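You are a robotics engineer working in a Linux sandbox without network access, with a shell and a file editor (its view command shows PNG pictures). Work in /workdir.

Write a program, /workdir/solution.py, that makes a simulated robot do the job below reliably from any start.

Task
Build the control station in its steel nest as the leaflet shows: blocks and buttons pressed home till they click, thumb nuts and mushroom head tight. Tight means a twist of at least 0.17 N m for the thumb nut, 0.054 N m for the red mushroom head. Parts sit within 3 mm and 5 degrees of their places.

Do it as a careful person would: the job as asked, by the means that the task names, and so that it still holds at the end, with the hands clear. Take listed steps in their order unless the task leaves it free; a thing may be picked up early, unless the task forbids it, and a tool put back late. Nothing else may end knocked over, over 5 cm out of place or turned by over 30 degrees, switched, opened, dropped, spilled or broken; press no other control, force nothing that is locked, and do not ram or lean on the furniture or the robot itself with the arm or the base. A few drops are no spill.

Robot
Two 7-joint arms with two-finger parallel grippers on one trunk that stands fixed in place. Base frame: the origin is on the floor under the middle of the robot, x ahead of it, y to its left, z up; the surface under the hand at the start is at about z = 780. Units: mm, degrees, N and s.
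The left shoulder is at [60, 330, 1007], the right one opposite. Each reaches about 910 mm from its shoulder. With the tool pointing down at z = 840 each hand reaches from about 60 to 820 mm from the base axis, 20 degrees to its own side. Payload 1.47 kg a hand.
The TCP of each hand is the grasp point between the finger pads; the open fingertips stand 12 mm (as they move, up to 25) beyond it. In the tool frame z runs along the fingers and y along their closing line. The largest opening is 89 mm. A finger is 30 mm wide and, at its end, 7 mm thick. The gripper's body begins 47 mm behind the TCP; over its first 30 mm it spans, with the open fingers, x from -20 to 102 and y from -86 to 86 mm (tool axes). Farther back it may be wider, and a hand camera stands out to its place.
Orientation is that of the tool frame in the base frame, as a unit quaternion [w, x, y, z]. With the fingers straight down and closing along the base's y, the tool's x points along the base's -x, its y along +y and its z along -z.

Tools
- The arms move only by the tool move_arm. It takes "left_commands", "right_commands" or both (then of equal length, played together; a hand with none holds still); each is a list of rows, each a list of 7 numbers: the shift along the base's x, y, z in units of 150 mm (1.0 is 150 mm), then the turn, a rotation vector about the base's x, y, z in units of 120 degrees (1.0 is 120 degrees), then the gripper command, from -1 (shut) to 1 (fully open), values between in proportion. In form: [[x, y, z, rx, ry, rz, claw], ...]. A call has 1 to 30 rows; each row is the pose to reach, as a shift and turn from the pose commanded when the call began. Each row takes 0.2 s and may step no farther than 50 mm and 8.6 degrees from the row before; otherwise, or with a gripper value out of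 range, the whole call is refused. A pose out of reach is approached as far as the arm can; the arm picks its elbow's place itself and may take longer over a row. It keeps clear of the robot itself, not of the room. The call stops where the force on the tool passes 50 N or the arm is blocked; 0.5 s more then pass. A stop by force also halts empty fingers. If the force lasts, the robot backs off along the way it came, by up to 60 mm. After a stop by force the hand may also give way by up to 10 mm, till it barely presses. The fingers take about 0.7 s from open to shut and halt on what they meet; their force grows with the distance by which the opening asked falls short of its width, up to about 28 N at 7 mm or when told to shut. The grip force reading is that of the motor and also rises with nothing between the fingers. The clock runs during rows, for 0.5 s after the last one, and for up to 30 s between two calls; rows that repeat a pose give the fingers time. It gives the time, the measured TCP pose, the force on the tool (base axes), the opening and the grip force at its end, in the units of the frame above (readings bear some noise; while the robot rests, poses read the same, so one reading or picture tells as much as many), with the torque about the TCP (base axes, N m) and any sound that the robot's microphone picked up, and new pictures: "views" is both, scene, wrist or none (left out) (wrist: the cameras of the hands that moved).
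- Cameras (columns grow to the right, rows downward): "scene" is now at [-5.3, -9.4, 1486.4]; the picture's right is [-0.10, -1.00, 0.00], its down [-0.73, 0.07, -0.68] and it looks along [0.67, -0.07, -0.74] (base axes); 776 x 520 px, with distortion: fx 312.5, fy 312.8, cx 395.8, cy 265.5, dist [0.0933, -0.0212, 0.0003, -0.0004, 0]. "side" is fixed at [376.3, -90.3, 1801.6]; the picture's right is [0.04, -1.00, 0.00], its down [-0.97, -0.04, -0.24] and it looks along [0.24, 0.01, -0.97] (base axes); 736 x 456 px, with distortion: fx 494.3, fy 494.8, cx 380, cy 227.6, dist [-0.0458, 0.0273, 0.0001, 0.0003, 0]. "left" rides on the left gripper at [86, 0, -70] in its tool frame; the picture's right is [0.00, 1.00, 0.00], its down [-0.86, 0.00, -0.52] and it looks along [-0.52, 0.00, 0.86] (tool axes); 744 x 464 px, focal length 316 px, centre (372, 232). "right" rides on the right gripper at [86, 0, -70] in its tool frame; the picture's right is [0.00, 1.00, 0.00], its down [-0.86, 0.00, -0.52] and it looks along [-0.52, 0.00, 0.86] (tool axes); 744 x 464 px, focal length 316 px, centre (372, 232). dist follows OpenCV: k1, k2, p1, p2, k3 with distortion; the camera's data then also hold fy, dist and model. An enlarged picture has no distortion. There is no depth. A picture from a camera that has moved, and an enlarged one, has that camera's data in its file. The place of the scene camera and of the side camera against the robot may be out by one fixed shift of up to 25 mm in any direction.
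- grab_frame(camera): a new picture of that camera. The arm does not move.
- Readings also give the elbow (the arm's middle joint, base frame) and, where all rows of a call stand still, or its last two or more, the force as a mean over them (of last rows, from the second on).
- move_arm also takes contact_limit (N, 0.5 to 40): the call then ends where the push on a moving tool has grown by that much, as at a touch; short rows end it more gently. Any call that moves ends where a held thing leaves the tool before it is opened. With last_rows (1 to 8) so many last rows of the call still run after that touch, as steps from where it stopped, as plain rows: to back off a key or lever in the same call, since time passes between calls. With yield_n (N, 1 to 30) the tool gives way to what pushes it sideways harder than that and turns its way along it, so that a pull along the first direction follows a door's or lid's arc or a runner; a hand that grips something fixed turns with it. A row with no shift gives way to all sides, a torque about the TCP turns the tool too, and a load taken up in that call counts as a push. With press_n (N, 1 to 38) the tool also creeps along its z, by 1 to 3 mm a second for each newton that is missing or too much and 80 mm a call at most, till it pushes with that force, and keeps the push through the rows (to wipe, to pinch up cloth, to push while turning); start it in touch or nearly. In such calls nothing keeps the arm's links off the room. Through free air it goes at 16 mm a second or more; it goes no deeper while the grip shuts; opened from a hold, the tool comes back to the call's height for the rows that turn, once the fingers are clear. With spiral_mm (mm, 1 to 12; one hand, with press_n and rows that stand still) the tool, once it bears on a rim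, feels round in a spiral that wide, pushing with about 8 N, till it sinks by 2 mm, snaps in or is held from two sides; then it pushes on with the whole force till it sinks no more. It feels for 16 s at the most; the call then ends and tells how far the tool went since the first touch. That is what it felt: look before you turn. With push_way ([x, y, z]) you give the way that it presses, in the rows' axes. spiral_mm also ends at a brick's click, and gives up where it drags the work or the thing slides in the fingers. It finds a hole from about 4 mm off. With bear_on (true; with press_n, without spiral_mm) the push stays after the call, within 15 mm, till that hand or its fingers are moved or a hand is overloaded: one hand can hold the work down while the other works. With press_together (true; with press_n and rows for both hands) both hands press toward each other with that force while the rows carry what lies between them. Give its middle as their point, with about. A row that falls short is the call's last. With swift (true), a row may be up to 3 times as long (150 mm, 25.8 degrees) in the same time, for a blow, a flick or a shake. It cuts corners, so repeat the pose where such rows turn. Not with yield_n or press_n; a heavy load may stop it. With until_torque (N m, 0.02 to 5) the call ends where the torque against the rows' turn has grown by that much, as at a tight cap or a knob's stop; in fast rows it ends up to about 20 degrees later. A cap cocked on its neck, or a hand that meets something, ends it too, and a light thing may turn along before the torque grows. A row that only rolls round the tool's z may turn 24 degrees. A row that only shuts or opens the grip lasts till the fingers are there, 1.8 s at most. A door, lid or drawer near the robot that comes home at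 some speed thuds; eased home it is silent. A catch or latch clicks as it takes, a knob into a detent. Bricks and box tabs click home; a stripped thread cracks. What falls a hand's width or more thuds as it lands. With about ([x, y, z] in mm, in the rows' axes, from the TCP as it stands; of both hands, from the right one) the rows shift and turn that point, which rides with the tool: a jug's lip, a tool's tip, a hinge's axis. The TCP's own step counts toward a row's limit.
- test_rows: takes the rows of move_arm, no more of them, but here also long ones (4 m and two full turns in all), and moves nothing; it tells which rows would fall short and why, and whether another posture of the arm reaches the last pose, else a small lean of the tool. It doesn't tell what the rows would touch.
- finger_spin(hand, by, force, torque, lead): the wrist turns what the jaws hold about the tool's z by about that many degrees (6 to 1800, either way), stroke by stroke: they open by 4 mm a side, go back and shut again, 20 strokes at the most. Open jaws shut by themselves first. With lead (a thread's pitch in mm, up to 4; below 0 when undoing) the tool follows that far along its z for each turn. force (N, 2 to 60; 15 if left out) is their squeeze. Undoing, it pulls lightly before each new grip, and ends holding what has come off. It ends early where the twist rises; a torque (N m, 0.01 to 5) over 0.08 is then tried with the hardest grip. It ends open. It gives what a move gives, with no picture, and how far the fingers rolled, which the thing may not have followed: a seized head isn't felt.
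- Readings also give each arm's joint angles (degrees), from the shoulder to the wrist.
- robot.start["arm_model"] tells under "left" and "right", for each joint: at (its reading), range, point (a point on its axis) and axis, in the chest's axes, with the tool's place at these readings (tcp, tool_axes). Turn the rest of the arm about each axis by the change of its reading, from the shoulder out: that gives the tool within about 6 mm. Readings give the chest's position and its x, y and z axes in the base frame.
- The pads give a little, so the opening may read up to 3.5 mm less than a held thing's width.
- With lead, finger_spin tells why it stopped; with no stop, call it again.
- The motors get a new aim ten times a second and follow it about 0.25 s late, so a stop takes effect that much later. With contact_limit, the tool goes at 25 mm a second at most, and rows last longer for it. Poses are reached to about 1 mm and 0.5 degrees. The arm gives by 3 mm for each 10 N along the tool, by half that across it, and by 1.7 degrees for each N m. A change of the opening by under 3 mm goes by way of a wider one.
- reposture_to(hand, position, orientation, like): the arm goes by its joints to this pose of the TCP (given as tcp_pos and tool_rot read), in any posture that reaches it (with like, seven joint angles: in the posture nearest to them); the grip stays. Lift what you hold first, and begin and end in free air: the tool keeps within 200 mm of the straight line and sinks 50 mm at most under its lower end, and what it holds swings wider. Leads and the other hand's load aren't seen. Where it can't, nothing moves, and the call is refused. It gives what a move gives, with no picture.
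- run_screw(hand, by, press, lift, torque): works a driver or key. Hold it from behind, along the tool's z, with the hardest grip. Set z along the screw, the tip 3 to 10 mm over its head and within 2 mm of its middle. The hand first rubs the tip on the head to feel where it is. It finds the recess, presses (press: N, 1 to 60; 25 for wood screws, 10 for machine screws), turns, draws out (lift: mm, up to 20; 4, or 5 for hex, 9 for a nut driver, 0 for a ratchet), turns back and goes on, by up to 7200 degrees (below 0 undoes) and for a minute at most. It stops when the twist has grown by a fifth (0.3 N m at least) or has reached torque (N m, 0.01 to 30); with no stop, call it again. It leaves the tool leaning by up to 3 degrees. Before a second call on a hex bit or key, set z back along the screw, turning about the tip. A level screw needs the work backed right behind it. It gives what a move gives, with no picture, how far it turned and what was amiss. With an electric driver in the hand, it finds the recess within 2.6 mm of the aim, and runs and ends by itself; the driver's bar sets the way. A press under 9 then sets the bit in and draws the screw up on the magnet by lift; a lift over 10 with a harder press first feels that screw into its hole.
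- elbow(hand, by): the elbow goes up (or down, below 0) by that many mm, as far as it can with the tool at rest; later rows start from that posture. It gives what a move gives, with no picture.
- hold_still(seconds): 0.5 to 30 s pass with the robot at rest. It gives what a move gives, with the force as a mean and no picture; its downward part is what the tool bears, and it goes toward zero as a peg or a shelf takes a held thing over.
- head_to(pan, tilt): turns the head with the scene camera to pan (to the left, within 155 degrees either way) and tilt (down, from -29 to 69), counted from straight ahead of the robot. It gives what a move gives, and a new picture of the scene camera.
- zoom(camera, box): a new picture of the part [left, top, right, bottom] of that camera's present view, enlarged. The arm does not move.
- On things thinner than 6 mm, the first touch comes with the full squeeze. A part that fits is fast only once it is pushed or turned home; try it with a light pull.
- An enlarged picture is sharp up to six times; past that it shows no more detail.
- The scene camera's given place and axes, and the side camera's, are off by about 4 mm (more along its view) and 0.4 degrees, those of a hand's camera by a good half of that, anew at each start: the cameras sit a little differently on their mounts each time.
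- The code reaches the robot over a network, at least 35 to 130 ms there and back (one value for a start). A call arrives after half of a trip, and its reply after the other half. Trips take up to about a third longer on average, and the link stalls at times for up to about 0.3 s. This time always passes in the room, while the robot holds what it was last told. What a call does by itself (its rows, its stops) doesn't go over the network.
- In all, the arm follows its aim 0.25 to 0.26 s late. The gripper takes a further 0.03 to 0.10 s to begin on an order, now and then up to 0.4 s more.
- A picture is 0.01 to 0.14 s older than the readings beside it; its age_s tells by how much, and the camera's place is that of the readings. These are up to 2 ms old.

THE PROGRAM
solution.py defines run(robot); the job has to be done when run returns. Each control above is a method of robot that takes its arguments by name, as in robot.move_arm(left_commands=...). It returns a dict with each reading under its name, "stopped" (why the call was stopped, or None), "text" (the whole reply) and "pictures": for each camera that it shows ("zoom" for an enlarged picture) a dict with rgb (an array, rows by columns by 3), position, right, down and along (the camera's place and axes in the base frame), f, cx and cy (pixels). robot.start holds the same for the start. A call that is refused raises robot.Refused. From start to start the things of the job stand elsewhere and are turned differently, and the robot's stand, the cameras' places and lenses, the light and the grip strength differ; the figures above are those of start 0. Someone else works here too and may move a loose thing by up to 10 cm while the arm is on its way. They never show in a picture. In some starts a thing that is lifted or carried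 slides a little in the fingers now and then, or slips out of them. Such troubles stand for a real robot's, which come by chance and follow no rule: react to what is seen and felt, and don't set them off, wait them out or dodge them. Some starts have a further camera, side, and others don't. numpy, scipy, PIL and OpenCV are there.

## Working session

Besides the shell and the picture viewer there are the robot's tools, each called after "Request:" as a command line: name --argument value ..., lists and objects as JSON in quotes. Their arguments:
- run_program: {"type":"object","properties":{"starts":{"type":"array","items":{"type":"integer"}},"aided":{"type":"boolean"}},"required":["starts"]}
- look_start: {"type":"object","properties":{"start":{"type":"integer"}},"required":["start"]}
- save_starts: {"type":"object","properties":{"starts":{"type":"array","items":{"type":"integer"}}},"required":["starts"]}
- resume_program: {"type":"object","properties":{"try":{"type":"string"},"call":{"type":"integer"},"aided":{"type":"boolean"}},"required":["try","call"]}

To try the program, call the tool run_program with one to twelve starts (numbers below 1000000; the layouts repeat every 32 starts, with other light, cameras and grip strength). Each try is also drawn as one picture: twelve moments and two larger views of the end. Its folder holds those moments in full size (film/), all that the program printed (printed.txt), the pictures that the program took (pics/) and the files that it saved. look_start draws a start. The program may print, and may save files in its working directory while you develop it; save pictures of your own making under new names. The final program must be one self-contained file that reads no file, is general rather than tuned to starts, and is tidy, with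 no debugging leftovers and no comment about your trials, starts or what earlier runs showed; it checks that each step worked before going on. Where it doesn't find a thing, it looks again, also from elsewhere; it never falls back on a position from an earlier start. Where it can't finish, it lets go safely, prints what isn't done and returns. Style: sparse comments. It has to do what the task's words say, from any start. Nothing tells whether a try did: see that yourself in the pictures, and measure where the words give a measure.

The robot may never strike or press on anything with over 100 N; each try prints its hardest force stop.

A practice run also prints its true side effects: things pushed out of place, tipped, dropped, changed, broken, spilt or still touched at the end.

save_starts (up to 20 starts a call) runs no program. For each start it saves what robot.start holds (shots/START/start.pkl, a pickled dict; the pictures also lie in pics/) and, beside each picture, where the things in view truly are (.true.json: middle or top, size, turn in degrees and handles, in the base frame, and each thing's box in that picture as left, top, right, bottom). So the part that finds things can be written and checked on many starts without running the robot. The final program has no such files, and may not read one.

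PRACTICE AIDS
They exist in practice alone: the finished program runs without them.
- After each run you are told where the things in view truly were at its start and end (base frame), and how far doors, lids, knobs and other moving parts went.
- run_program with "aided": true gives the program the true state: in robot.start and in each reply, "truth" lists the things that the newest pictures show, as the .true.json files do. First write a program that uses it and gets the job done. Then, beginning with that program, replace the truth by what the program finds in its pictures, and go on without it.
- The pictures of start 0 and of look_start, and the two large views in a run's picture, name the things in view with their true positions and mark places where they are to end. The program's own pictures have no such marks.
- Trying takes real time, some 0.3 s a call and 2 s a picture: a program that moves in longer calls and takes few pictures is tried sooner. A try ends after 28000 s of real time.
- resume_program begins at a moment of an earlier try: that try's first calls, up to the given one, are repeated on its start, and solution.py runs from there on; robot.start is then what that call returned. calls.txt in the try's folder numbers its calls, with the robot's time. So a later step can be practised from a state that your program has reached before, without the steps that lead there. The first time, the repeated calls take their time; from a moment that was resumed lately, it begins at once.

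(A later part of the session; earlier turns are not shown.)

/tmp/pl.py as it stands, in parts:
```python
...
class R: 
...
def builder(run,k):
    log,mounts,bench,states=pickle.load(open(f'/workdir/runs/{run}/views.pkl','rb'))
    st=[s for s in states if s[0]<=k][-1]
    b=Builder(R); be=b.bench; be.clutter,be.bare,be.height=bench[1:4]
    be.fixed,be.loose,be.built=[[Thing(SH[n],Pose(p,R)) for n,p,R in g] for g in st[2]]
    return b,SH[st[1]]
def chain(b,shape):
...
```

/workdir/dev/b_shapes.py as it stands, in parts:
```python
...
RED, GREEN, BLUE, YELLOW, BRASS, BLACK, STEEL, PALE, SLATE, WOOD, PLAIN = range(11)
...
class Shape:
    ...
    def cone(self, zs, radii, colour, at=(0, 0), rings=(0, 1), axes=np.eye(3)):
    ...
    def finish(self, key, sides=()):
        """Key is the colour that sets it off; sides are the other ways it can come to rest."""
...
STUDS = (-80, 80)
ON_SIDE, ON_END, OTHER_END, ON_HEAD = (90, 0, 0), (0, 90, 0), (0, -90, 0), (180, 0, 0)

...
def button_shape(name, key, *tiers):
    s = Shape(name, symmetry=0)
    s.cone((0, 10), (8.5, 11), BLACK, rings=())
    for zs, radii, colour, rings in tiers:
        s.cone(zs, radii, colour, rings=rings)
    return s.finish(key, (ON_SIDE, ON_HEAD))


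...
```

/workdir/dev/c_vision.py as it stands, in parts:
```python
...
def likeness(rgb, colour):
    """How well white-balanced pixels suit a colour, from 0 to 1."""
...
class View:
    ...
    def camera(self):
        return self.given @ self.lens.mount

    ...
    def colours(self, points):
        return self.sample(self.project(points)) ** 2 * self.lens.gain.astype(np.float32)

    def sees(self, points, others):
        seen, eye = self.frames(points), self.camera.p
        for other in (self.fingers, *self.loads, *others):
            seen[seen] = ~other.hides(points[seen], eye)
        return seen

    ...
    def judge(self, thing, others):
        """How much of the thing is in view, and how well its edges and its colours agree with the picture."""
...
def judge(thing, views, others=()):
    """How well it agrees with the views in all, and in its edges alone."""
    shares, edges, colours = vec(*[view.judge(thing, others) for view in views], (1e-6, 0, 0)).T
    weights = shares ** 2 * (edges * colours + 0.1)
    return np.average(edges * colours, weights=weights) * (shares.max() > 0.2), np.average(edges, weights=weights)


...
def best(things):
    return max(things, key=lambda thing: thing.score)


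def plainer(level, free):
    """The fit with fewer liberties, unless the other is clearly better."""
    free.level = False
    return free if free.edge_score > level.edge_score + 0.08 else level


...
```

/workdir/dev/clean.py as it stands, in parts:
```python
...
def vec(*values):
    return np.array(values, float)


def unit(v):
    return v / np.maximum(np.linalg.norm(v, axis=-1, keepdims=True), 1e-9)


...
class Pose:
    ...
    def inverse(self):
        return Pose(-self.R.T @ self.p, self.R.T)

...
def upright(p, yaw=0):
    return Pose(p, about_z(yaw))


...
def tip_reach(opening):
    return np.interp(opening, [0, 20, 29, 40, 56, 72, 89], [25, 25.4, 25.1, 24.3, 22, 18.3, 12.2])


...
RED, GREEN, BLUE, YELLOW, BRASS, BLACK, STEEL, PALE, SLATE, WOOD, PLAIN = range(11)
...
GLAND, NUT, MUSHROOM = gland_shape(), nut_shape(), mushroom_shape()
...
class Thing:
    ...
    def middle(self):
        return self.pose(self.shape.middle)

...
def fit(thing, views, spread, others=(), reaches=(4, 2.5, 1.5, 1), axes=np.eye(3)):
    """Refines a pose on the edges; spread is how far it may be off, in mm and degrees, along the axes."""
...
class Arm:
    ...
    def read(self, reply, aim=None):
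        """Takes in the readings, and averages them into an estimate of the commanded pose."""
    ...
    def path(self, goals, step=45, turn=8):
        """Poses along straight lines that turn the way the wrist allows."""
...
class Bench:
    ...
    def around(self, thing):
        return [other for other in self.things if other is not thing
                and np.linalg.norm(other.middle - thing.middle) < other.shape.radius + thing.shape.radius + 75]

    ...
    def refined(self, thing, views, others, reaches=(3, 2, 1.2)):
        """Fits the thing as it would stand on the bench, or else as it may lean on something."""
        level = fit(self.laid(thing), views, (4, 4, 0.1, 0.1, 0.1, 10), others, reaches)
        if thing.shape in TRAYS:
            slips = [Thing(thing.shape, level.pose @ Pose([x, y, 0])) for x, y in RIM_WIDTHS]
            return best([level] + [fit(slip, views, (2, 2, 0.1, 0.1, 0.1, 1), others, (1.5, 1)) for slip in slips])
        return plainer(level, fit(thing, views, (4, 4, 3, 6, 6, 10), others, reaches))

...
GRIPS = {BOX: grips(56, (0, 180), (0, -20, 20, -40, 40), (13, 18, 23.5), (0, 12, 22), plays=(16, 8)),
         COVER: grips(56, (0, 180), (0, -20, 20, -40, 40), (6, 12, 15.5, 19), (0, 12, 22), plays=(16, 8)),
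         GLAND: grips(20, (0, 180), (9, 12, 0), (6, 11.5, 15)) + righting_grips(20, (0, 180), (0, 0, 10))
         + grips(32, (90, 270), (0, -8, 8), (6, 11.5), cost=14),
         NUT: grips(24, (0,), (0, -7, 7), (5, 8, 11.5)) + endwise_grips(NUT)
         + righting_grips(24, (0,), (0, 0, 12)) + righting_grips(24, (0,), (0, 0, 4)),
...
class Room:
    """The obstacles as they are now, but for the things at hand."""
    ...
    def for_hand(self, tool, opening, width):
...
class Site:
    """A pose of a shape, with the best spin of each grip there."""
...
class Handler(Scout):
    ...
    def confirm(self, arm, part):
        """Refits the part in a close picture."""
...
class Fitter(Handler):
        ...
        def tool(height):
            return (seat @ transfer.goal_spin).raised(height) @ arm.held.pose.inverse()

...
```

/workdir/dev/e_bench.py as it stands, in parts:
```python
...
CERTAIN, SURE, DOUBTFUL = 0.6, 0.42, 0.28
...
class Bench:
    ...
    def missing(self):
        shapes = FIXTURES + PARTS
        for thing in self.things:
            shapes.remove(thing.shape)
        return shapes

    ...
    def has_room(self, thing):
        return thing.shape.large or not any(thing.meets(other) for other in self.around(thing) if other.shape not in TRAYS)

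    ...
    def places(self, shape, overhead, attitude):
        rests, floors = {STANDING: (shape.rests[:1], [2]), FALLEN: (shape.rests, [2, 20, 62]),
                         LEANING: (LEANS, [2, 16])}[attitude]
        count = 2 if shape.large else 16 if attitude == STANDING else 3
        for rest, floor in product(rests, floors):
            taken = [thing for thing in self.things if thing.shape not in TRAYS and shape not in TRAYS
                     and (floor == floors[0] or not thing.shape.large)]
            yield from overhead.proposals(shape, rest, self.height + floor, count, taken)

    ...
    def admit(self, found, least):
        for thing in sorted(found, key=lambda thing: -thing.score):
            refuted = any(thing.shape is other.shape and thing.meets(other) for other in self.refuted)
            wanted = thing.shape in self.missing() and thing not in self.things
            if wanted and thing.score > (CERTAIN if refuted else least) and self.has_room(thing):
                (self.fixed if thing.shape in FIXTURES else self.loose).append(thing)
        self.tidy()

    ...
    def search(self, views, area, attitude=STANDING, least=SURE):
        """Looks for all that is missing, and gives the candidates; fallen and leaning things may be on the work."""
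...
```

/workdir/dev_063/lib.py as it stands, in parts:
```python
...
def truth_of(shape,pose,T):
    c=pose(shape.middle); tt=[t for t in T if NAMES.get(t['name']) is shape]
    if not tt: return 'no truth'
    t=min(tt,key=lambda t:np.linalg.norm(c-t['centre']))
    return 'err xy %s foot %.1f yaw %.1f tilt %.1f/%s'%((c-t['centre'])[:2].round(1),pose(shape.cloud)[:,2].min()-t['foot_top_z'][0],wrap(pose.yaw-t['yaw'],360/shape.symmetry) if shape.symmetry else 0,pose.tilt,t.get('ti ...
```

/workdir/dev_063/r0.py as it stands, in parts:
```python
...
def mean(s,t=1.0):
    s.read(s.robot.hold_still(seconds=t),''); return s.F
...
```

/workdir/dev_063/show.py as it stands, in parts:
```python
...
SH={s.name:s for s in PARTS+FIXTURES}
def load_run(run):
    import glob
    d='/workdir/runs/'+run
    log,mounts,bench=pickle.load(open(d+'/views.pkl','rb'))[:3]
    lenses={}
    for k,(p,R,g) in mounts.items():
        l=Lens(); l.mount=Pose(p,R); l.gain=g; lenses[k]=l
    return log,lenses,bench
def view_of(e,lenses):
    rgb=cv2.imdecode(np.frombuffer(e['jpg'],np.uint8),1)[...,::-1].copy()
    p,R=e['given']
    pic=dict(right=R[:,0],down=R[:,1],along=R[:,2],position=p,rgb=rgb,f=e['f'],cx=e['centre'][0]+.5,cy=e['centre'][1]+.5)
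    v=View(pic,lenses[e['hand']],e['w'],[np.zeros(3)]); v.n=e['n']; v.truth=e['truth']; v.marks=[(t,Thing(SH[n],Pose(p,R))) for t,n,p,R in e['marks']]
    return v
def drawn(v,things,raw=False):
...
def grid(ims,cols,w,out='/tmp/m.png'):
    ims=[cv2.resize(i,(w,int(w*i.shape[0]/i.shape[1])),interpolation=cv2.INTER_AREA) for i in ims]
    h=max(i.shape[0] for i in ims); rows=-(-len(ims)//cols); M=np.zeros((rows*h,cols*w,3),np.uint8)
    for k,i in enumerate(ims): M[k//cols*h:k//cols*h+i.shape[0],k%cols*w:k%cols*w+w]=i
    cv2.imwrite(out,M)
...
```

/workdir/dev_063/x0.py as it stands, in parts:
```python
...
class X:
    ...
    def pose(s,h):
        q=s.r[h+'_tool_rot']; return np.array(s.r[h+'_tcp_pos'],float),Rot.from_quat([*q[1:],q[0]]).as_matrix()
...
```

View /tmp/m.png

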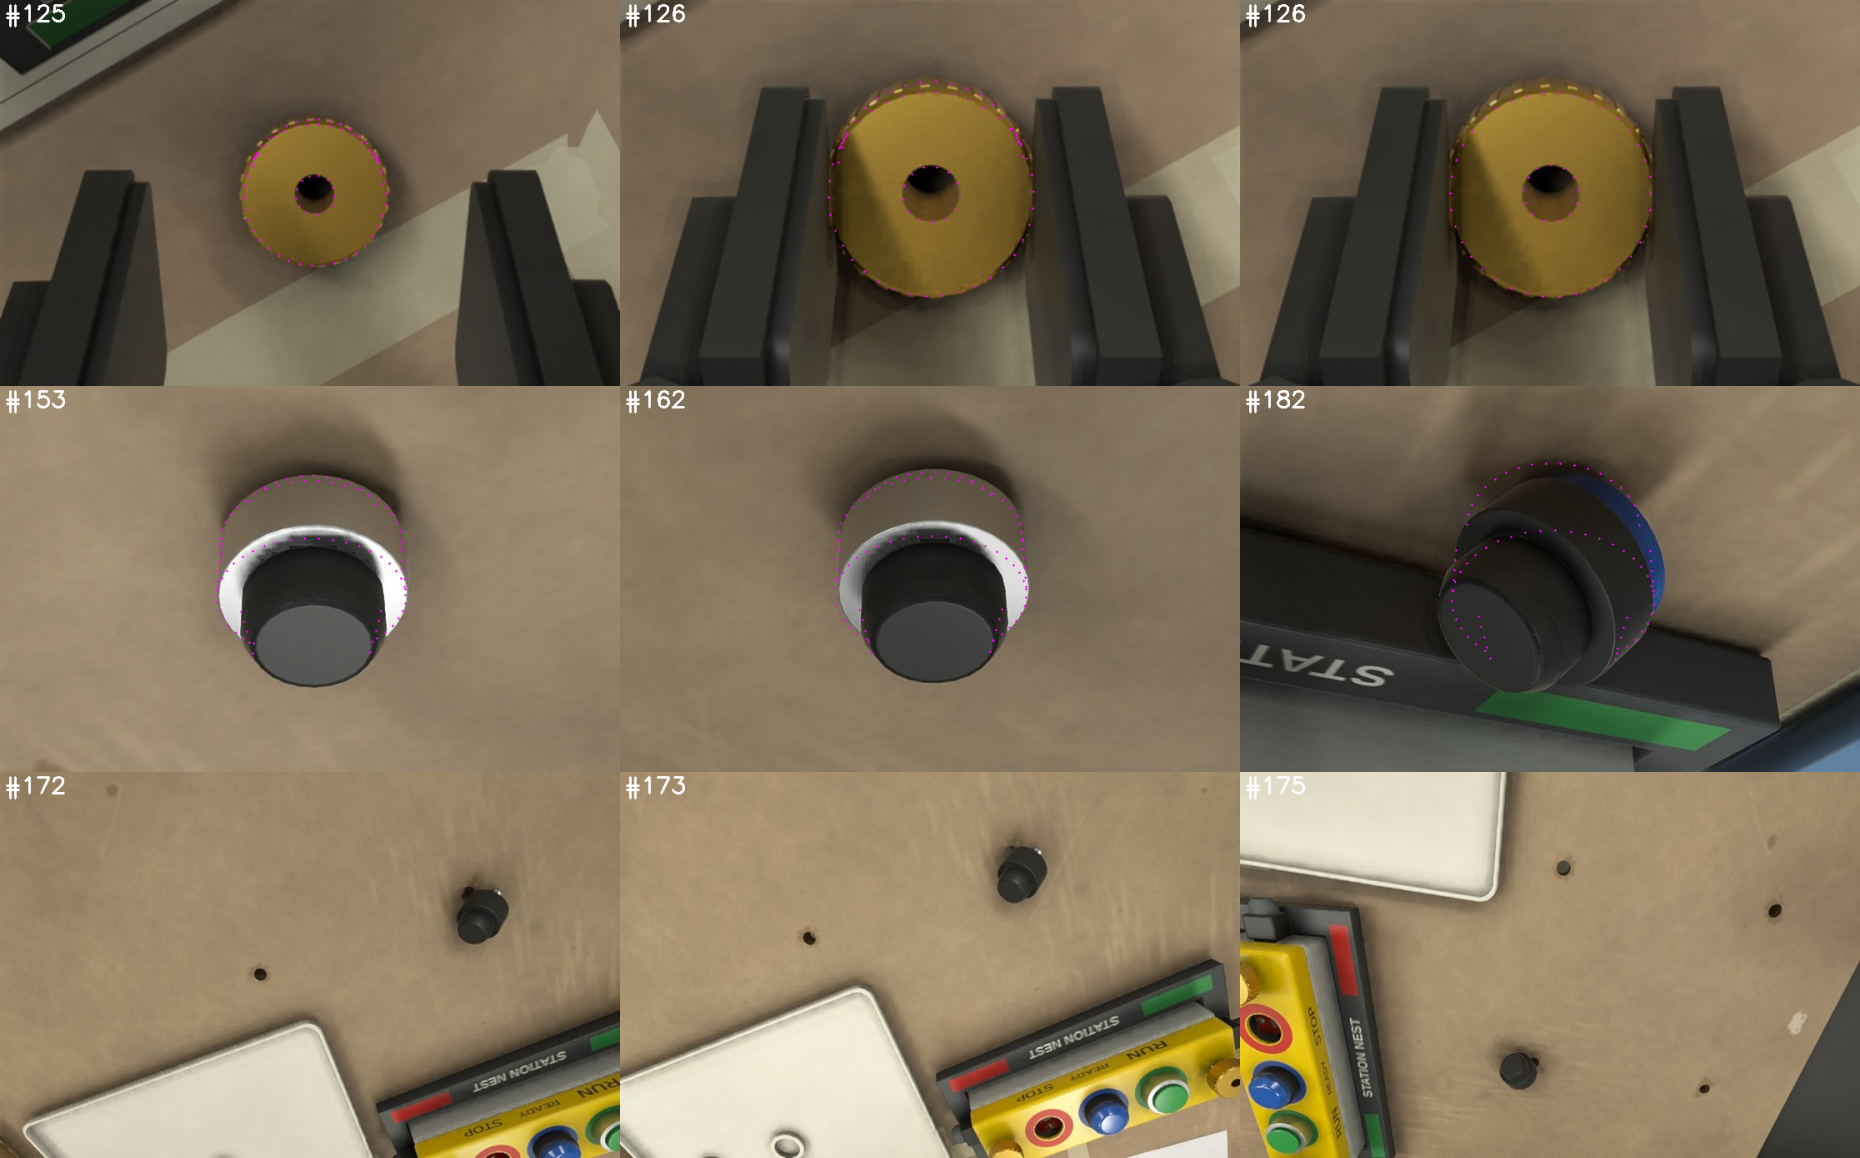

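```bash
cd /workdir; python3 - <<'E'
def sub(f,a,b):
    s=open(f).read(); assert s.count(a)==1,(f,a,s.count(a)); open(f,'w').write(s.replace(a,b))
sub('dev/b_shapes.py','s.cone((0, 10), (8.5, 11), BLACK, rings=())','s.cone((0, 10), (8.7, 11.4), BLACK, rings=(0,))')
sub('dev/b_shapes.py','return s.finish(key, (ON_SIDE, ON_HEAD))','return s.finish(key, (ON_SIDE, ON_BRIM, ON_HEAD))')
sub('dev/b_shapes.py','ON_SIDE, ON_END, OTHER_END, ON_HEAD = (90, 0, 0), (0, 90, 0), (0, -90, 0), (180, 0, 0)','ON_SIDE, ON_BRIM, ON_HEAD, ON_END, OTHER_END = (90, 0, 0), (131, 0, 0), (180, 0, 0), (0, 90, 0), (0, -90, 0)')
sub('dev/e_bench.py','FALLEN: (shape.rests, [2, 20, 62]),','FALLEN: (shape.rests, [2, 20, 62 if self.lids else 41]),')
E
cat > /tmp/se2.py <<'E'
import sys,re; sys.path.insert(0,'/tmp')
from pl import *
from show import load_run,view_of
cases=(('066_start57',548,'run button',153),('066_start51',616,'stop actuator',0),('066_start57',663,'pilot lens',182),('066_start55',221,'gland',0),('066_start57',574,'run button',162),('066_start55',261,'gland',0))
for run,c,name,close in cases[int(sys.argv[1])::2]:
    log,lenses,_=load_run(run)
    line=[l for l in open(f'/workdir/runs/{run}/log.txt') if ' c%d] search'%c in l][0]; n=int(re.search(r'views \[(\d+)',line)[1]); p=vec(*map(float,re.search(r'\] \[([-\d. ]+)\] missing',line)[1].split()))
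    views=[view_of(log[i-1],lenses) for i in range(n,n+4)]; T=[t for v in views for t in v.truth]
    b,_=builder(run,c-1); be=b.bench
    ts=[t for t in be.loose if t.shape.name==name]
    if ts: be.loose.remove(min(ts,key=lambda t:np.linalg.norm(t.middle[:2]-p)))
    for s in be.missing():
        if s.name!=name: be.loose.append(Thing(s,Pose([1900,1700,780])))
    t0=time.time(); g=[]
    for a in range(4): g+=be.search(views,(p[:2]-170,p[:2]+170),a,CERTAIN)
    be.admit(g,SURE); print(run,c,'%.0fs'%(time.time()-t0),'missing',[s.name for s in be.missing()])
    for t in sorted([t for t in g if t.shape.name==name],key=lambda t:-t.score-(t in be.loose))[:3]: print('    ',t in be.loose,be.has_room(t),t.shape.name,'%.2f'%t.score,t.middle.round(),truth_of(t.shape,t.pose,T),flush=True)
    if SH[name] not in be.missing():
        if close:
            v=view_of(log[close-1],lenses); part=[t for t in be.loose if t.shape.name==name][0]
            class A: look=lambda *a,**k:v
            try: b.confirm(A,part); print('      confirm %.2f'%part.score,truth_of(part.shape,part.pose,T))
            except Trouble as e: print('     ',e); be.loose.append(part)
        print('     ',chain(b,SH[name]),flush=True)
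E
(python3 /tmp/se2.py 0 > /tmp/a0.txt 2>&1 &  python3 /tmp/se2.py 1 > /tmp/a1.txt 2>&1; wait); cat /tmp/a0.txt /tmp/a1.txt; python3 - <<'E'
import sys; sys.path.insert(0,'/workdir/dev')
from show import *
log,lenses,_=load_run('066_start57'); v=view_of(log[125],lenses); t=view_of(log[124],lenses).marks[0][1]
print(fit(t,[v],(1.5,1.5,.05,.05,.05,1),(),(2.5,1.5,1,.7)).edge_score)
E
grep -h -B1 SHIFT runs/0{59,60,65}*/log.txt | grep load | cut -c1-150
```

```text
066_start57 548 3s missing []
     True True run button 0.65 [476.  22. 793.] err xy [0.7 0.1] foot -0.0 yaw 0.0 tilt 180.0/180
      it is not where it was
      FAIL 2s
066_start57 663 55s missing []
     True True pilot lens 0.52 [555. 183. 797.] err xy [0.7 0.7] foot 7.9 yaw 0.0 tilt 131.0/135
     False False pilot lens 0.52 [555. 183. 797.] err xy [0.8 0.8] foot 7.9 yaw 0.0 tilt 131.0/135
     False False pilot lens 0.44 [554. 182. 798.] err xy [ 0.1 -0.2] foot 9.9 yaw 0.0 tilt 169.7/135
      confirm 0.70 err xy [ 0.3 -0.4] foot 8.6 yaw 0.0 tilt 136.1/135
      [436. 180.] t90 c12 2s -> [450. 180.] t0 c10 1s -> DIRECT c1 0s
066_start57 574 3s missing []
     True True run button 0.66 [475.  22. 793.] err xy [ 0.5 -0.1] foot -0.0 yaw 0.0 tilt 180.0/180
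      it is not where it was
      FAIL 2s
066_start51 616 7s missing []
     True True stop actuator 0.70 [410.  63. 794.] err xy [-0.3 -1.1] foot 10.7 yaw 0.0 tilt 131.0/128
     False False stop actuator 0.36 [411.  57. 799.] err xy [ 0.6 -6.5] foot 10.7 yaw 0.0 tilt 180.0/128
     False True stop actuator 0.22 [561. -53. 861.] err xy [ 150.5 -116.5] foot 73.1 yaw 0.0 tilt 178.4/128
      [440. 139.] t90 c10 10s -> [440. 130.] t0 c10 3s -> DIRECT c1 0s
066_start55 221 26s missing []
     True True gland 0.52 [582. 171. 813.] err xy [ 36.2 132.7] foot -23.8 yaw 86.2 tilt 52.5/0
     False True gland 0.48 [586. 152. 808.] err xy [ 39.7 114.1] foot -27.8 yaw 87.9 tilt 52.3/0
     False True gland 0.41 [540. 185. 831.] err xy [ -6.  147.2] foot -0.2 yaw -10.7 tilt 6.7/0
      DIRECT c4 1s
066_start55 261 28s missing []
     True True gland 0.63 [550. 205. 812.] err xy [  6.6 164.6] foot -25.4 yaw 91.9 tilt 69.4/0
     False False gland 0.58 [550. 200. 810.] err xy [  7.4 160.3] foot -23.5 yaw 168.1 tilt 38.9/0
     False True gland 0.55 [581. 193. 813.] err xy [ 37.6 153.3] foot -23.3 yaw 103.2 tilt 53.4/0
      FAIL 0s
0.8625406368821987
[ 298 c174]   load #60 red contact block sc 0.91 [479.2  47.6 779.5] err xy [0.2 0.5] foot -0.6 yaw -0.2 tilt 0.0/0
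[ 813 c492]   load #107 mushroom head sc 0.80 [ 493.7 -168.1  784.6] err xy [-0.3 -0.2] foot 0.6 yaw 0.0 tilt 0.0/0
[ 391 c241]   load #82 gland sc 0.94 [808.5 377.4 776.9] err xy [0.1 0.4] foot -4.5 yaw 0.0 tilt 14.8/0
[ 416 c255]   load #85 gland sc 0.83 [690.1 236.7 778.7] err xy [ 0.1 -1. ] foot -1.5 yaw 0.0 tilt 1.4/0
[ 616 c385]   load #101 thumb nut sc 0.94 [761.4 192.7 780.6] err xy [ 0.2 -0.3] foot 0.4 yaw 0.0 tilt 1.2/0
[ 811 c498]   load #116 pilot lens sc 0.89 [491.5 209.  870.6] err xy [-0.6  0. ] foot -0.5 yaw 0.0 tilt 0.0/0
[ 308 c190]   load #62 red contact block sc 0.85 [392.7 210.1 862. ] err xy [ 0.8 -0.4] foot -1.4 yaw -0.2 tilt 1.4/1
[ 706 c446]   load #94 run button sc 0.92 [532.3 170.6 869.2] err xy [0.1 0.5] foot -0.1 yaw 0.0 tilt 1.0/0
[ 773 c490]   load #104 stop actuator sc 0.83 [419.8 172.7 870.5] err xy [-0.2  0.7] foot 0.5 yaw 0.0 tilt 0.0/0
[ 292 c184]   load #61 gland sc 0.85 [530.2 -21.5 839.9] err xy [0.1 1.7] foot -0.4 yaw 0.1 tilt 0.6/2
[ 343 c222]   load #70 cover sc 0.86 [579.2 364.4 783.9] err xy [0.2 0.4] foot -0.6 yaw -0.0 tilt 0.0/0
[ 651 c405]   load #88 run button sc 0.87 [532.6 102.9 870.5] err xy [-0.6 -0.1] foot 0.4 yaw 0.0 tilt 0.3/0
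[ 165 c97]   load #40 box sc 0.85 [578.  258.1 784.1] err xy [ 0.  -0.1] foot -0.6 yaw -0.2 tilt 0.0/0
[ 201 c121]   load #45 green contact block sc 0.95 [ 623.7 -318.3  782.2] err xy [-0.3  0.6] foot -1.9 yaw 0.5 tilt 0.0/0
[ 234 c143]   load #50 blue lamp block sc 0.90 [ 736.6 -411.4  782.5] err xy [-0.4  0.7] foot -1.5 yaw 0.5 tilt 0.0/0
[ 294 c184]   load #60 gland sc 0.80 [540.7 -25.3 777.1] err xy [-1.5 -0.2] foot -3.3 yaw 0.5 tilt 4.8/0
[ 346 c215]   load #66 gland sc 0.81 [ 480.9 -118.   777.2] err xy [-0.1 -1.3] foot -3.4 yaw 0.1 tilt 2.0/0
[ 432 c276]   load #76 cover sc 0.92 [668.1 264.3 784.3] err xy [0.1 0.2] foot -0.6 yaw -0.1 tilt 0.0/0
[ 634 c381]   load #87 thumb nut sc 0.87 [ 679.6 -179.6  783.3] err xy [0.5 1.2] foot -0.9 yaw 0.0 tilt 1.9/0
[ 783 c460]   load #93 run button sc 0.90 [ 562.4 -413.4  783.4] err xy [-0.4 -0.2] foot -0.9 yaw 0.0 tilt 1.5/0
[ 272 c160]   load #55 red contact block sc 0.89 [744.1 -38.2 779.7] err xy [-1.4  0.8] foot -1.5 yaw 0.5 tilt 5.8/0
[ 584 c350]   load #87 thumb nut sc 0.92 [ 729.8 -188.4  780.5] err xy [0.6 0.4] foot 0.3 yaw 0.0 tilt 1.4/0
[ 795 c481]   load #108 mushroom head sc 0.78 [ 621.1 -373.7  785.2] err xy [ 0. -0.] foot 1.7 yaw 0.0 tilt 3.6/4
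[ 821 c482]   load #108 mushroom head sc 0.81 [ 708.5 -278.8  785.3] err xy [0.6 0.3] foot 1.7 yaw 0.0 tilt 4.8/5
[ 279 c175]   load #60 gland sc 0.83 [412.2 162.5 779.6] err xy [-0.8 -0.5] foot -0.4 yaw -0.1 tilt 0.0/0
[ 673 c437]   load #92 pilot lens sc 0.85 [655.9 147.2 779.5] err xy [-1.1  0.1] foot -1.5 yaw 0.0 tilt 0.0/0
[ 171 c100]   load #41 box sc 0.85 [543.5  30.8 825.3] err xy [ 0.3 -0.3] foot -0.1 yaw 0.2 tilt 0.0/0
[ 235 c141]   load #51 blue lamp block sc 0.86 [613.8  -3.7 833. ] err xy [-0.2  0.3] foot -0.0 yaw 0.1 tilt 0.0/0
[ 497 c277]   load #86 thumb nut sc 0.90 [574.9 261.7 845.8] err xy [1.2 0.4] foot 5.1 yaw 0.0 tilt 33.0/33
[ 626 c350]   load #103 run button sc 0.60 [527.3 213.2 867.8] err xy [-3.3  5.1] foot 2.1 yaw 0.0 tilt 21.8/0
```

```bash
cd /workdir; python3 - <<'E'
def sub(f,a,b):
    s=open(f).read(); assert s.count(a)==1,(f,a,s.count(a)); open(f,'w').write(s.replace(a,b))
sub('dev/c_vision.py','free if free.edge_score > level.edge_score + 0.08','free if min(free.edge_score, 0.88) > level.edge_score + 0.08')
E
cat > /tmp/se3.py <<'E'
import sys,re; sys.path.insert(0,'/tmp')
from pl import *
from show import *
log,lenses,_=load_run('066_start57'); b,_=builder('066_start57',548); be=b.bench
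import pl
part=[t for t in be.loose if t.shape.name=='run button'][0]
for n in (153,162):
    v=view_of(log[n-1],lenses); t=be.refined(part,[v],[])
    skin=t.shape.skin[t.shape.skin[:,6]!=PLAIN]; skin=skin[::1+len(skin)//1200]
    skin=skin[(unit(t.pose.inverse()(v.camera.p)-skin[:,:3])*skin[:,3:6]).sum(1)>0.3]
    skin=skin[v.sees(t.pose(skin[:,:3]),[t])]; rgb=v.colours(t.pose(skin[:,:3])[None])[0]
    print(np.round(v.judge(t,[]),2),t.pose.tilt,[(int(c),int((skin[:,6]==c).sum()),round(float(likeness(rgb[skin[:,6]==c],c).mean()),2)) for c in np.unique(skin[:,6])])
room=Room(be,part); s=Site(room,part.shape,part.pose); print(part.pose.p,be.height)
for g in GRIPS[part.shape]:
    c=[s.best(a,g)[0] for a in b.arms]; tool=part.pose@g.pose
    if tool.R[2,2]<-0.3: print((g.pose@Pose([0,0,tip_reach(g.width)])).p.round(1),round(180-g.pose.tilt),np.round(c,1),round(room.for_hand(tool,g.opening,g.width),1))
log,lenses,_=load_run('066_start55'); b,_=builder('066_start55',220); be=b.bench; ims=[]
for n in (67,80):
    views=[view_of(log[i-1],lenses) for i in range(n,n+4)]
    t=Thing(GLAND,upright([543,40,820],-89)); t=fit(t,views,(4,4,3,6,6,10),be.around(t)); print(t.score,t.pose.p,be.has_room(t)); ims+=[drawn(v,[t]) for v in views[::3]]
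grid(ims,2,744)
E
python3 /tmp/se3.py
```

```text
[1.   0.81 0.5 ] 177.88808121494702 [(1, 6, 0.0), (5, 132, 0.98)]
[1.   0.76 0.5 ] 179.98609845191845 [(1, 6, 0.0), (5, 132, 0.98)]
[475.46  22.24 805.25] 779.9487558681153
[-3.7  0.  21.9] 148 [inf inf] -4.6
[-3.7  0.  21.9] 148 [inf inf] -4.6
[-1.6  0.  18.5] 148 [inf inf] -1.2
[-1.6  0.  18.5] 148 [inf inf] -1.2
[-9.6  0.  18.2] 148 [inf inf] -0.9
[-9.6  0.  18.2] 148 [inf inf] -0.9
[-7.5  0.  14.8] 148 [1.4 1.5] 2.5
[-7.5  0.  14.8] 148 [1.4 1.5] 2.5
[ 2.2  0.  25.6] 148 [inf inf] -8.3
[ 2.2  0.  25.6] 148 [inf inf] -8.3
[ 4.3  0.  22.3] 148 [inf inf] -4.9
[ 4.3  0.  22.3] 148 [inf inf] -4.9
[-2.8  0.  22.4] 156 [inf inf] -3.2
[-2.8  0.  22.4] 156 [inf inf] -3.2
[-1.2  0.  18.7] 156 [inf inf] 0.5
[-1.2  0.  18.7] 156 [inf inf] 0.5
[-9.2  0.  19.5] 156 [inf inf] -0.3
[-9.2  0.  19.5] 156 [inf inf] -0.3
[-7.6  0.  15.9] 156 [0.8 0.8] 3.3
[-7.6  0.  15.9] 156 [0.8 0.8] 3.3
[ 3.5  0.  25.2] 156 [inf inf] -6.0
[ 3.5  0.  25.2] 156 [inf inf] -6.0
[ 5.2  0.  21.6] 156 [inf inf] -2.4
[ 5.2  0.  21.6] 156 [inf inf] -2.4
[-6.5  0.  18.6] 112 [inf inf] -58.8
[-6.5  0.  18.6] 112 [inf inf] -58.8
[-2.8  0.  17.1] 112 [inf inf] -57.3
[-2.8  0.  17.1] 112 [inf inf] -57.3
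[-9.1  0.  12.1] 112 [inf inf] -52.3
[-9.1  0.  12.1] 112 [inf inf] -52.3
[-5.4  0.  10.6] 112 [inf inf] -50.8
[-5.4  0.  10.6] 112 [inf inf] -50.8
[-3.9  0.  25.1] 112 [inf inf] -65.3
[-3.9  0.  25.1] 112 [inf inf] -65.3
[-0.2  0.  23.6] 112 [inf inf] -63.8
[-0.2  0.  23.6] 112 [inf inf] -63.8
0.4785838216482077 [542.69  38.87 821.66] True
0.7119074609379973 [542.83  39.62 820.1 ] True
```

View /tmp/m.png

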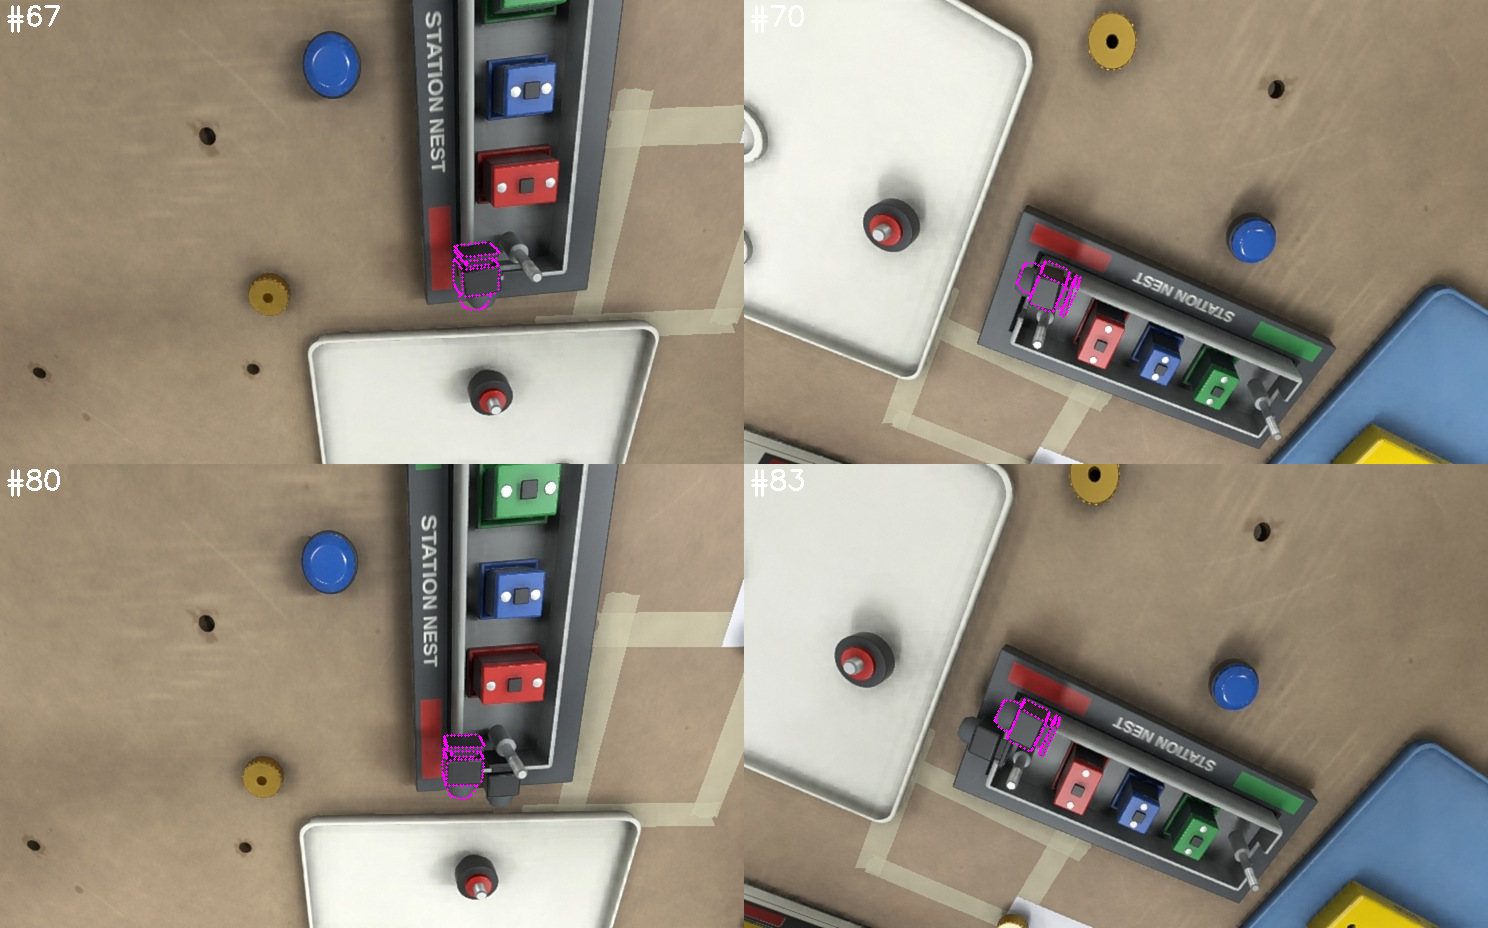

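```bash
cd /workdir; ls dev; wc -l dev/*.py; cat dev/make.sh; grep -n "colour_scores" -A32 dev/c_vision.py | head -120
```

```text
a_base.py
b_shapes.py
c_vision.py
clash.py
clean.py
d_arm.py
dims.py
dims2.py
e1.py
e2.py
e3.py
e4.py
e5.py
e6.py
e7.py
e8.py
e_bench.py
f_plan.py
g_task.py
geo0.py
lg.sh
lib.py
make.sh
mkresume.py
mont.py
mounts.pkl
old_arm.py
r0.py
show.py
top.py
tri.py
v1.py
x0.py
x1.py
x2.py
x3.py
z_debug.py
   110 dev/a_base.py
   278 dev/b_shapes.py
   432 dev/c_vision.py
    15 dev/clash.py
  1984 dev/clean.py
   171 dev/d_arm.py
   103 dev/dims.py
     9 dev/dims2.py
    19 dev/e1.py
    19 dev/e2.py
    16 dev/e3.py
    24 dev/e4.py
    24 dev/e5.py
    13 dev/e6.py
    31 dev/e7.py
    45 dev/e8.py
   185 dev/e_bench.py
   207 dev/f_plan.py
   601 dev/g_task.py
    66 dev/geo0.py
    25 dev/lib.py
    18 dev/mkresume.py
    11 dev/mont.py
   129 dev/old_arm.py
    56 dev/r0.py
    41 dev/show.py
    20 dev/top.py
    32 dev/tri.py
     7 dev/v1.py
    73 dev/x0.py
    32 dev/x1.py
    62 dev/x2.py
    75 dev/x3.py
   136 dev/z_debug.py
  5069 total
cd /workdir; cat dev/[a-g]_*.py > dev/clean.py; if [ "$1" = clean ]; then cp dev/clean.py solution.py; else cat dev/clean.py dev/z_debug.py $1 > solution.py; fi; python3 -c "import solution" && wc -l solution.py
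python3 /workdir/dev/clash.py
164:    def colour_scores(self, thing, others, shifts=np.zeros((1, 3)), samples=1200):
165-        """How well the thing's colours agree with the picture, for each shift of the thing."""
166-        skin = thing.shape.skin[thing.shape.skin[:, 6] != PLAIN]
167-        skin = skin[::1 + len(skin) // samples]
168-        skin = skin[(unit(thing.pose.inverse()(self.camera.p) - skin[:, :3]) * skin[:, 3:6]).sum(1) > 0.3]
169-        skin = skin[self.sees(thing.pose(skin[:, :3]), [thing, *others])]
170-        if len(skin) < 10:
171-            return np.zeros(len(shifts))
172-        rgb = self.colours(thing.pose(skin[:, :3]) + shifts[:, None])
173-        colours, counts = np.unique(skin[:, 6], return_counts=True)
174-        suits = [likeness(rgb[:, skin[:, 6] == colour], colour).mean(1) + 0.02 for colour in colours]
175-        return np.exp(np.average(np.log(suits), axis=0, weights=np.sqrt(counts)))
176-
177-    def judge(self, thing, others):
178-        """How much of the thing is in view, and how well its edges and its colours agree with the picture."""
179-        points, tangents, share = self.outline(thing, others)
180-        if len(points) < 10:
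181-            return 0, 0, 0
182-        points, tolerance = thing.pose(points), 2 * self.noise(thing.middle)
183-        planes, strength = self.match(points, tangents @ thing.pose.R.T, 2 * tolerance)
184-        miss = ((points - self.camera.p) * planes).sum(1)
185:        return share, np.mean(strength * np.exp(-0.5 * (miss / tolerance) ** 2)), self.colour_scores(thing, others)[0]
186-
187-    def scan(self, thing, others, shifts):
188-        """A rough score for each shift of the thing."""
189-        points, tangents, share = self.outline(thing, others)
190-        if len(points) < 10:
191-            return np.zeros(len(shifts))
192-        points = thing.pose(points)
193-        across = self.directions(points, tangents @ thing.pose.R.T)[1]
194-        across *= 1.3 * self.focal / np.linalg.norm(thing.middle - self.camera.p)
195-        pixels = self.project(points + shifts[:, None])
196-        contrast = np.linalg.norm(self.sample(pixels + across) - self.sample(pixels - across), axis=2)
197:        return share * ramp(contrast, 0.02, 0.12).mean(1) * self.colour_scores(thing, others, shifts, 400)
198-
199-
200-def showing(thing, views, most):
201-    """The views that hold most of the thing, nearest first."""
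202-    corners = thing.pose(thing.shape.corners)
203-    shares = [view.frames(corners).mean() for view in views]
204-    ranks = [np.linalg.norm(view.camera.p - thing.middle) - 600 * share for view, share in zip(views, shares)]
205-    return [views[i] for i in np.argsort(ranks)[:most] if shares[i] > 0 or len(views) <= most]
206-
207-
208-def judge(thing, views, others=()):
209-    """How well it agrees with the views in all, and in its edges alone."""
210-    shares, edges, colours = vec(*[view.judge(thing, others) for view in views], (1e-6, 0, 0)).T
211-    weights = shares ** 2 * (edges * colours + 0.1)
212-    return np.average(edges * colours, weights=weights) * (shares.max() > 0.2), np.average(edges, weights=weights)
213-
214-
215-def nudged(pose, by, pivot):
216-    turn = rot(by[3:])
217-    return Pose(pivot + by[:3] + turn @ (pose.p - pivot), turn @ pose.R)
218-
219-
220-def edge_equations(view, pose, outline, reach, pivot):
221-    """Weighted linear equations for the shift and turn that bring the outline onto the picture's edges."""
222-    points = pose(outline[0])
223-    planes, strength = view.match(points, outline[1] @ pose.R.T, reach)
224-    slopes = np.c_[planes, np.radians(np.cross(points - pivot, planes))]
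225-    return slopes, ((view.camera.p - points) * planes).sum(1), strength / (3 * view.noise(pivot)) ** 2
226-
227-
228-def solve(slopes, misses, weights, prior, drift, reach):
229-    step = np.zeros(len(prior))
```

```bash
cd /workdir; grep -n "righting_grips" -B2 -A16 dev/*.py | head -150
```

```text
dev/clean.py-1201-
dev/clean.py-1202-
dev/clean.py:1203:def righting_grips(width, turns, point):
dev/clean.py-1204-    """Grips round a point: slanted to give a fallen part a quarter turn, or square to move it as it lies."""
dev/clean.py-1205-    slanted, square = (58, 66, -24, -32, 148, 156), (90, -90, 112, -68)
dev/clean.py-1206-    return [Grip(tool_pose(point, turn, lean) @ Pose([aside, 0, depth]), width, play, 10 + abs(aside) / 7 - depth / 4)
dev/clean.py-1207-            for turn, lean, aside, depth, play in product(turns, slanted + square, (0, -7, 7), (7, 3), (12, 7))]
dev/clean.py-1208-
dev/clean.py-1209-
dev/clean.py-1210-def endwise_grips(shape):
dev/clean.py-1211-    """Grips on the top and the foot of a fallen part."""
dev/clean.py-1212-    length, sides = shape.high[2], (0, 90) if shape.symmetry else (0,)
dev/clean.py-1213-    frames = [upright([0, 0, length / 2], side) @ Pose(R=rot(ON_SIDE)) for side in sides]
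dev/clean.py-1214-    return [Grip(frame @ tool_pose([aside, 0, -depth], turn, lean), length, 8, 12 + abs(aside) / 7 - depth / 4)
dev/clean.py-1215-            for frame, turn, lean, aside, depth in product(frames, (0, 180), (0, 22), (0, -9, 9), (6, 2, -2))]
dev/clean.py-1216-
dev/clean.py-1217-
dev/clean.py-1218-GRIPS = {BOX: grips(56, (0, 180), (0, -20, 20, -40, 40), (13, 18, 23.5), (0, 12, 22), plays=(16, 8)),
dev/clean.py-1219-         COVER: grips(56, (0, 180), (0, -20, 20, -40, 40), (6, 12, 15.5, 19), (0, 12, 22), plays=(16, 8)),
dev/clean.py:1220:         GLAND: grips(20, (0, 180), (9, 12, 0), (6, 11.5, 15)) + righting_grips(20, (0, 180), (0, 0, 10))
dev/clean.py-1221-         + grips(32, (90, 270), (0, -8, 8), (6, 11.5), cost=14),
dev/clean.py-1222-         NUT: grips(24, (0,), (0, -7, 7), (5, 8, 11.5)) + endwise_grips(NUT)
dev/clean.py:1223:         + righting_grips(24, (0,), (0, 0, 12)) + righting_grips(24, (0,), (0, 0, 4)),
dev/clean.py:1224:         MUSHROOM: grips(40, (0,), (0, -7, 7), (7, 11.5)) + righting_grips(40, (0,), (0, 0, 13)),
dev/clean.py:1225:         **{shape: grips(29, (0,), (0, -8, 8), (13.5, 16, 9)) + righting_grips(29, (0,), (0, 0, 16))
dev/clean.py-1226-            + endwise_grips(shape) for shape in BUTTONS.values()},
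dev/clean.py:1227:         **{shape: grips(20, (90,), (0, -6, 6, -12, 12), (16, 21, 25)) + righting_grips(20, (90,), (0, 0, 18))
dev/clean.py-1228-            + grips(BLOCK_LENGTHS[colour], (0,), (0, -8, 8), (16, 21, 25), cost=1) + endwise_grips(shape)
dev/clean.py:1229:            + righting_grips(BLOCK_LENGTHS[colour], (0,), (0, 0, 18)) for colour, shape in BLOCKS.items()}}
dev/clean.py-1230-FINGERTIPS = [Grip(tool_pose([0, 0, MUSHROOM.high[2] + lean / 7], 0, lean), 0, 0, lean / 4) for lean in (0, 12)]
dev/clean.py-1231-
dev/clean.py-1232-
dev/clean.py-1233-def slanted_pose(point, heading, lean):
dev/clean.py-1234-    """The open hand on its side, reaching toward heading with its lower fingertip at the point."""
dev/clean.py-1235-    side = np.sign(lean)
dev/clean.py-1236-    return tool_pose(point, heading + 90 * side) @ Pose(R=rot([lean, 0, 0])) @ Pose([0, -52 * side, -11.5])
dev/clean.py-1237-
dev/clean.py-1238-
dev/clean.py-1239-@lru_cache(None)
dev/clean.py-1240-def spins(shape):
dev/clean.py-1241-    count = shape.symmetry or 24
dev/clean.py-1242-    return [Pose(R=about_z(360 * k / count)) for k in range(count)]
dev/clean.py-1243-
dev/clean.py-1244-
dev/clean.py-1245-def hand_boxes(opening, width):
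--
dev/f_plan.py-25-
dev/f_plan.py-26-
dev/f_plan.py:27:def righting_grips(width, turns, point):
dev/f_plan.py-28-    """Grips round a point: slanted to give a fallen part a quarter turn, or square to move it as it lies."""
dev/f_plan.py-29-    slanted, square = (58, 66, -24, -32, 148, 156), (90, -90, 112, -68)
dev/f_plan.py-30-    return [Grip(tool_pose(point, turn, lean) @ Pose([aside, 0, depth]), width, play, 10 + abs(aside) / 7 - depth / 4)
dev/f_plan.py-31-            for turn, lean, aside, depth, play in product(turns, slanted + square, (0, -7, 7), (7, 3), (12, 7))]
dev/f_plan.py-32-
dev/f_plan.py-33-
dev/f_plan.py-34-def endwise_grips(shape):
dev/f_plan.py-35-    """Grips on the top and the foot of a fallen part."""
dev/f_plan.py-36-    length, sides = shape.high[2], (0, 90) if shape.symmetry else (0,)
dev/f_plan.py-37-    frames = [upright([0, 0, length / 2], side) @ Pose(R=rot(ON_SIDE)) for side in sides]
dev/f_plan.py-38-    return [Grip(frame @ tool_pose([aside, 0, -depth], turn, lean), length, 8, 12 + abs(aside) / 7 - depth / 4)
dev/f_plan.py-39-            for frame, turn, lean, aside, depth in product(frames, (0, 180), (0, 22), (0, -9, 9), (6, 2, -2))]
dev/f_plan.py-40-
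dev/f_plan.py-41-
dev/f_plan.py-42-GRIPS = {BOX: grips(56, (0, 180), (0, -20, 20, -40, 40), (13, 18, 23.5), (0, 12, 22), plays=(16, 8)),
dev/f_plan.py-43-         COVER: grips(56, (0, 180), (0, -20, 20, -40, 40), (6, 12, 15.5, 19), (0, 12, 22), plays=(16, 8)),
dev/f_plan.py:44:         GLAND: grips(20, (0, 180), (9, 12, 0), (6, 11.5, 15)) + righting_grips(20, (0, 180), (0, 0, 10))
dev/f_plan.py-45-         + grips(32, (90, 270), (0, -8, 8), (6, 11.5), cost=14),
dev/f_plan.py-46-         NUT: grips(24, (0,), (0, -7, 7), (5, 8, 11.5)) + endwise_grips(NUT)
dev/f_plan.py:47:         + righting_grips(24, (0,), (0, 0, 12)) + righting_grips(24, (0,), (0, 0, 4)),
dev/f_plan.py:48:         MUSHROOM: grips(40, (0,), (0, -7, 7), (7, 11.5)) + righting_grips(40, (0,), (0, 0, 13)),
dev/f_plan.py:49:         **{shape: grips(29, (0,), (0, -8, 8), (13.5, 16, 9)) + righting_grips(29, (0,), (0, 0, 16))
dev/f_plan.py-50-            + endwise_grips(shape) for shape in BUTTONS.values()},
dev/f_plan.py:51:         **{shape: grips(20, (90,), (0, -6, 6, -12, 12), (16, 21, 25)) + righting_grips(20, (90,), (0, 0, 18))
dev/f_plan.py-52-            + grips(BLOCK_LENGTHS[colour], (0,), (0, -8, 8), (16, 21, 25), cost=1) + endwise_grips(shape)
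dev/f_plan.py:53:            + righting_grips(BLOCK_LENGTHS[colour], (0,), (0, 0, 18)) for colour, shape in BLOCKS.items()}}
dev/f_plan.py-54-FINGERTIPS = [Grip(tool_pose([0, 0, MUSHROOM.high[2] + lean / 7], 0, lean), 0, 0, lean / 4) for lean in (0, 12)]
dev/f_plan.py-55-
dev/f_plan.py-56-
dev/f_plan.py-57-def slanted_pose(point, heading, lean):
dev/f_plan.py-58-    """The open hand on its side, reaching toward heading with its lower fingertip at the point."""
dev/f_plan.py-59-    side = np.sign(lean)
dev/f_plan.py-60-    return tool_pose(point, heading + 90 * side) @ Pose(R=rot([lean, 0, 0])) @ Pose([0, -52 * side, -11.5])
dev/f_plan.py-61-
dev/f_plan.py-62-
dev/f_plan.py-63-@lru_cache(None)
dev/f_plan.py-64-def spins(shape):
dev/f_plan.py-65-    count = shape.symmetry or 24
dev/f_plan.py-66-    return [Pose(R=about_z(360 * k / count)) for k in range(count)]
dev/f_plan.py-67-
dev/f_plan.py-68-
dev/f_plan.py-69-def hand_boxes(opening, width):
```

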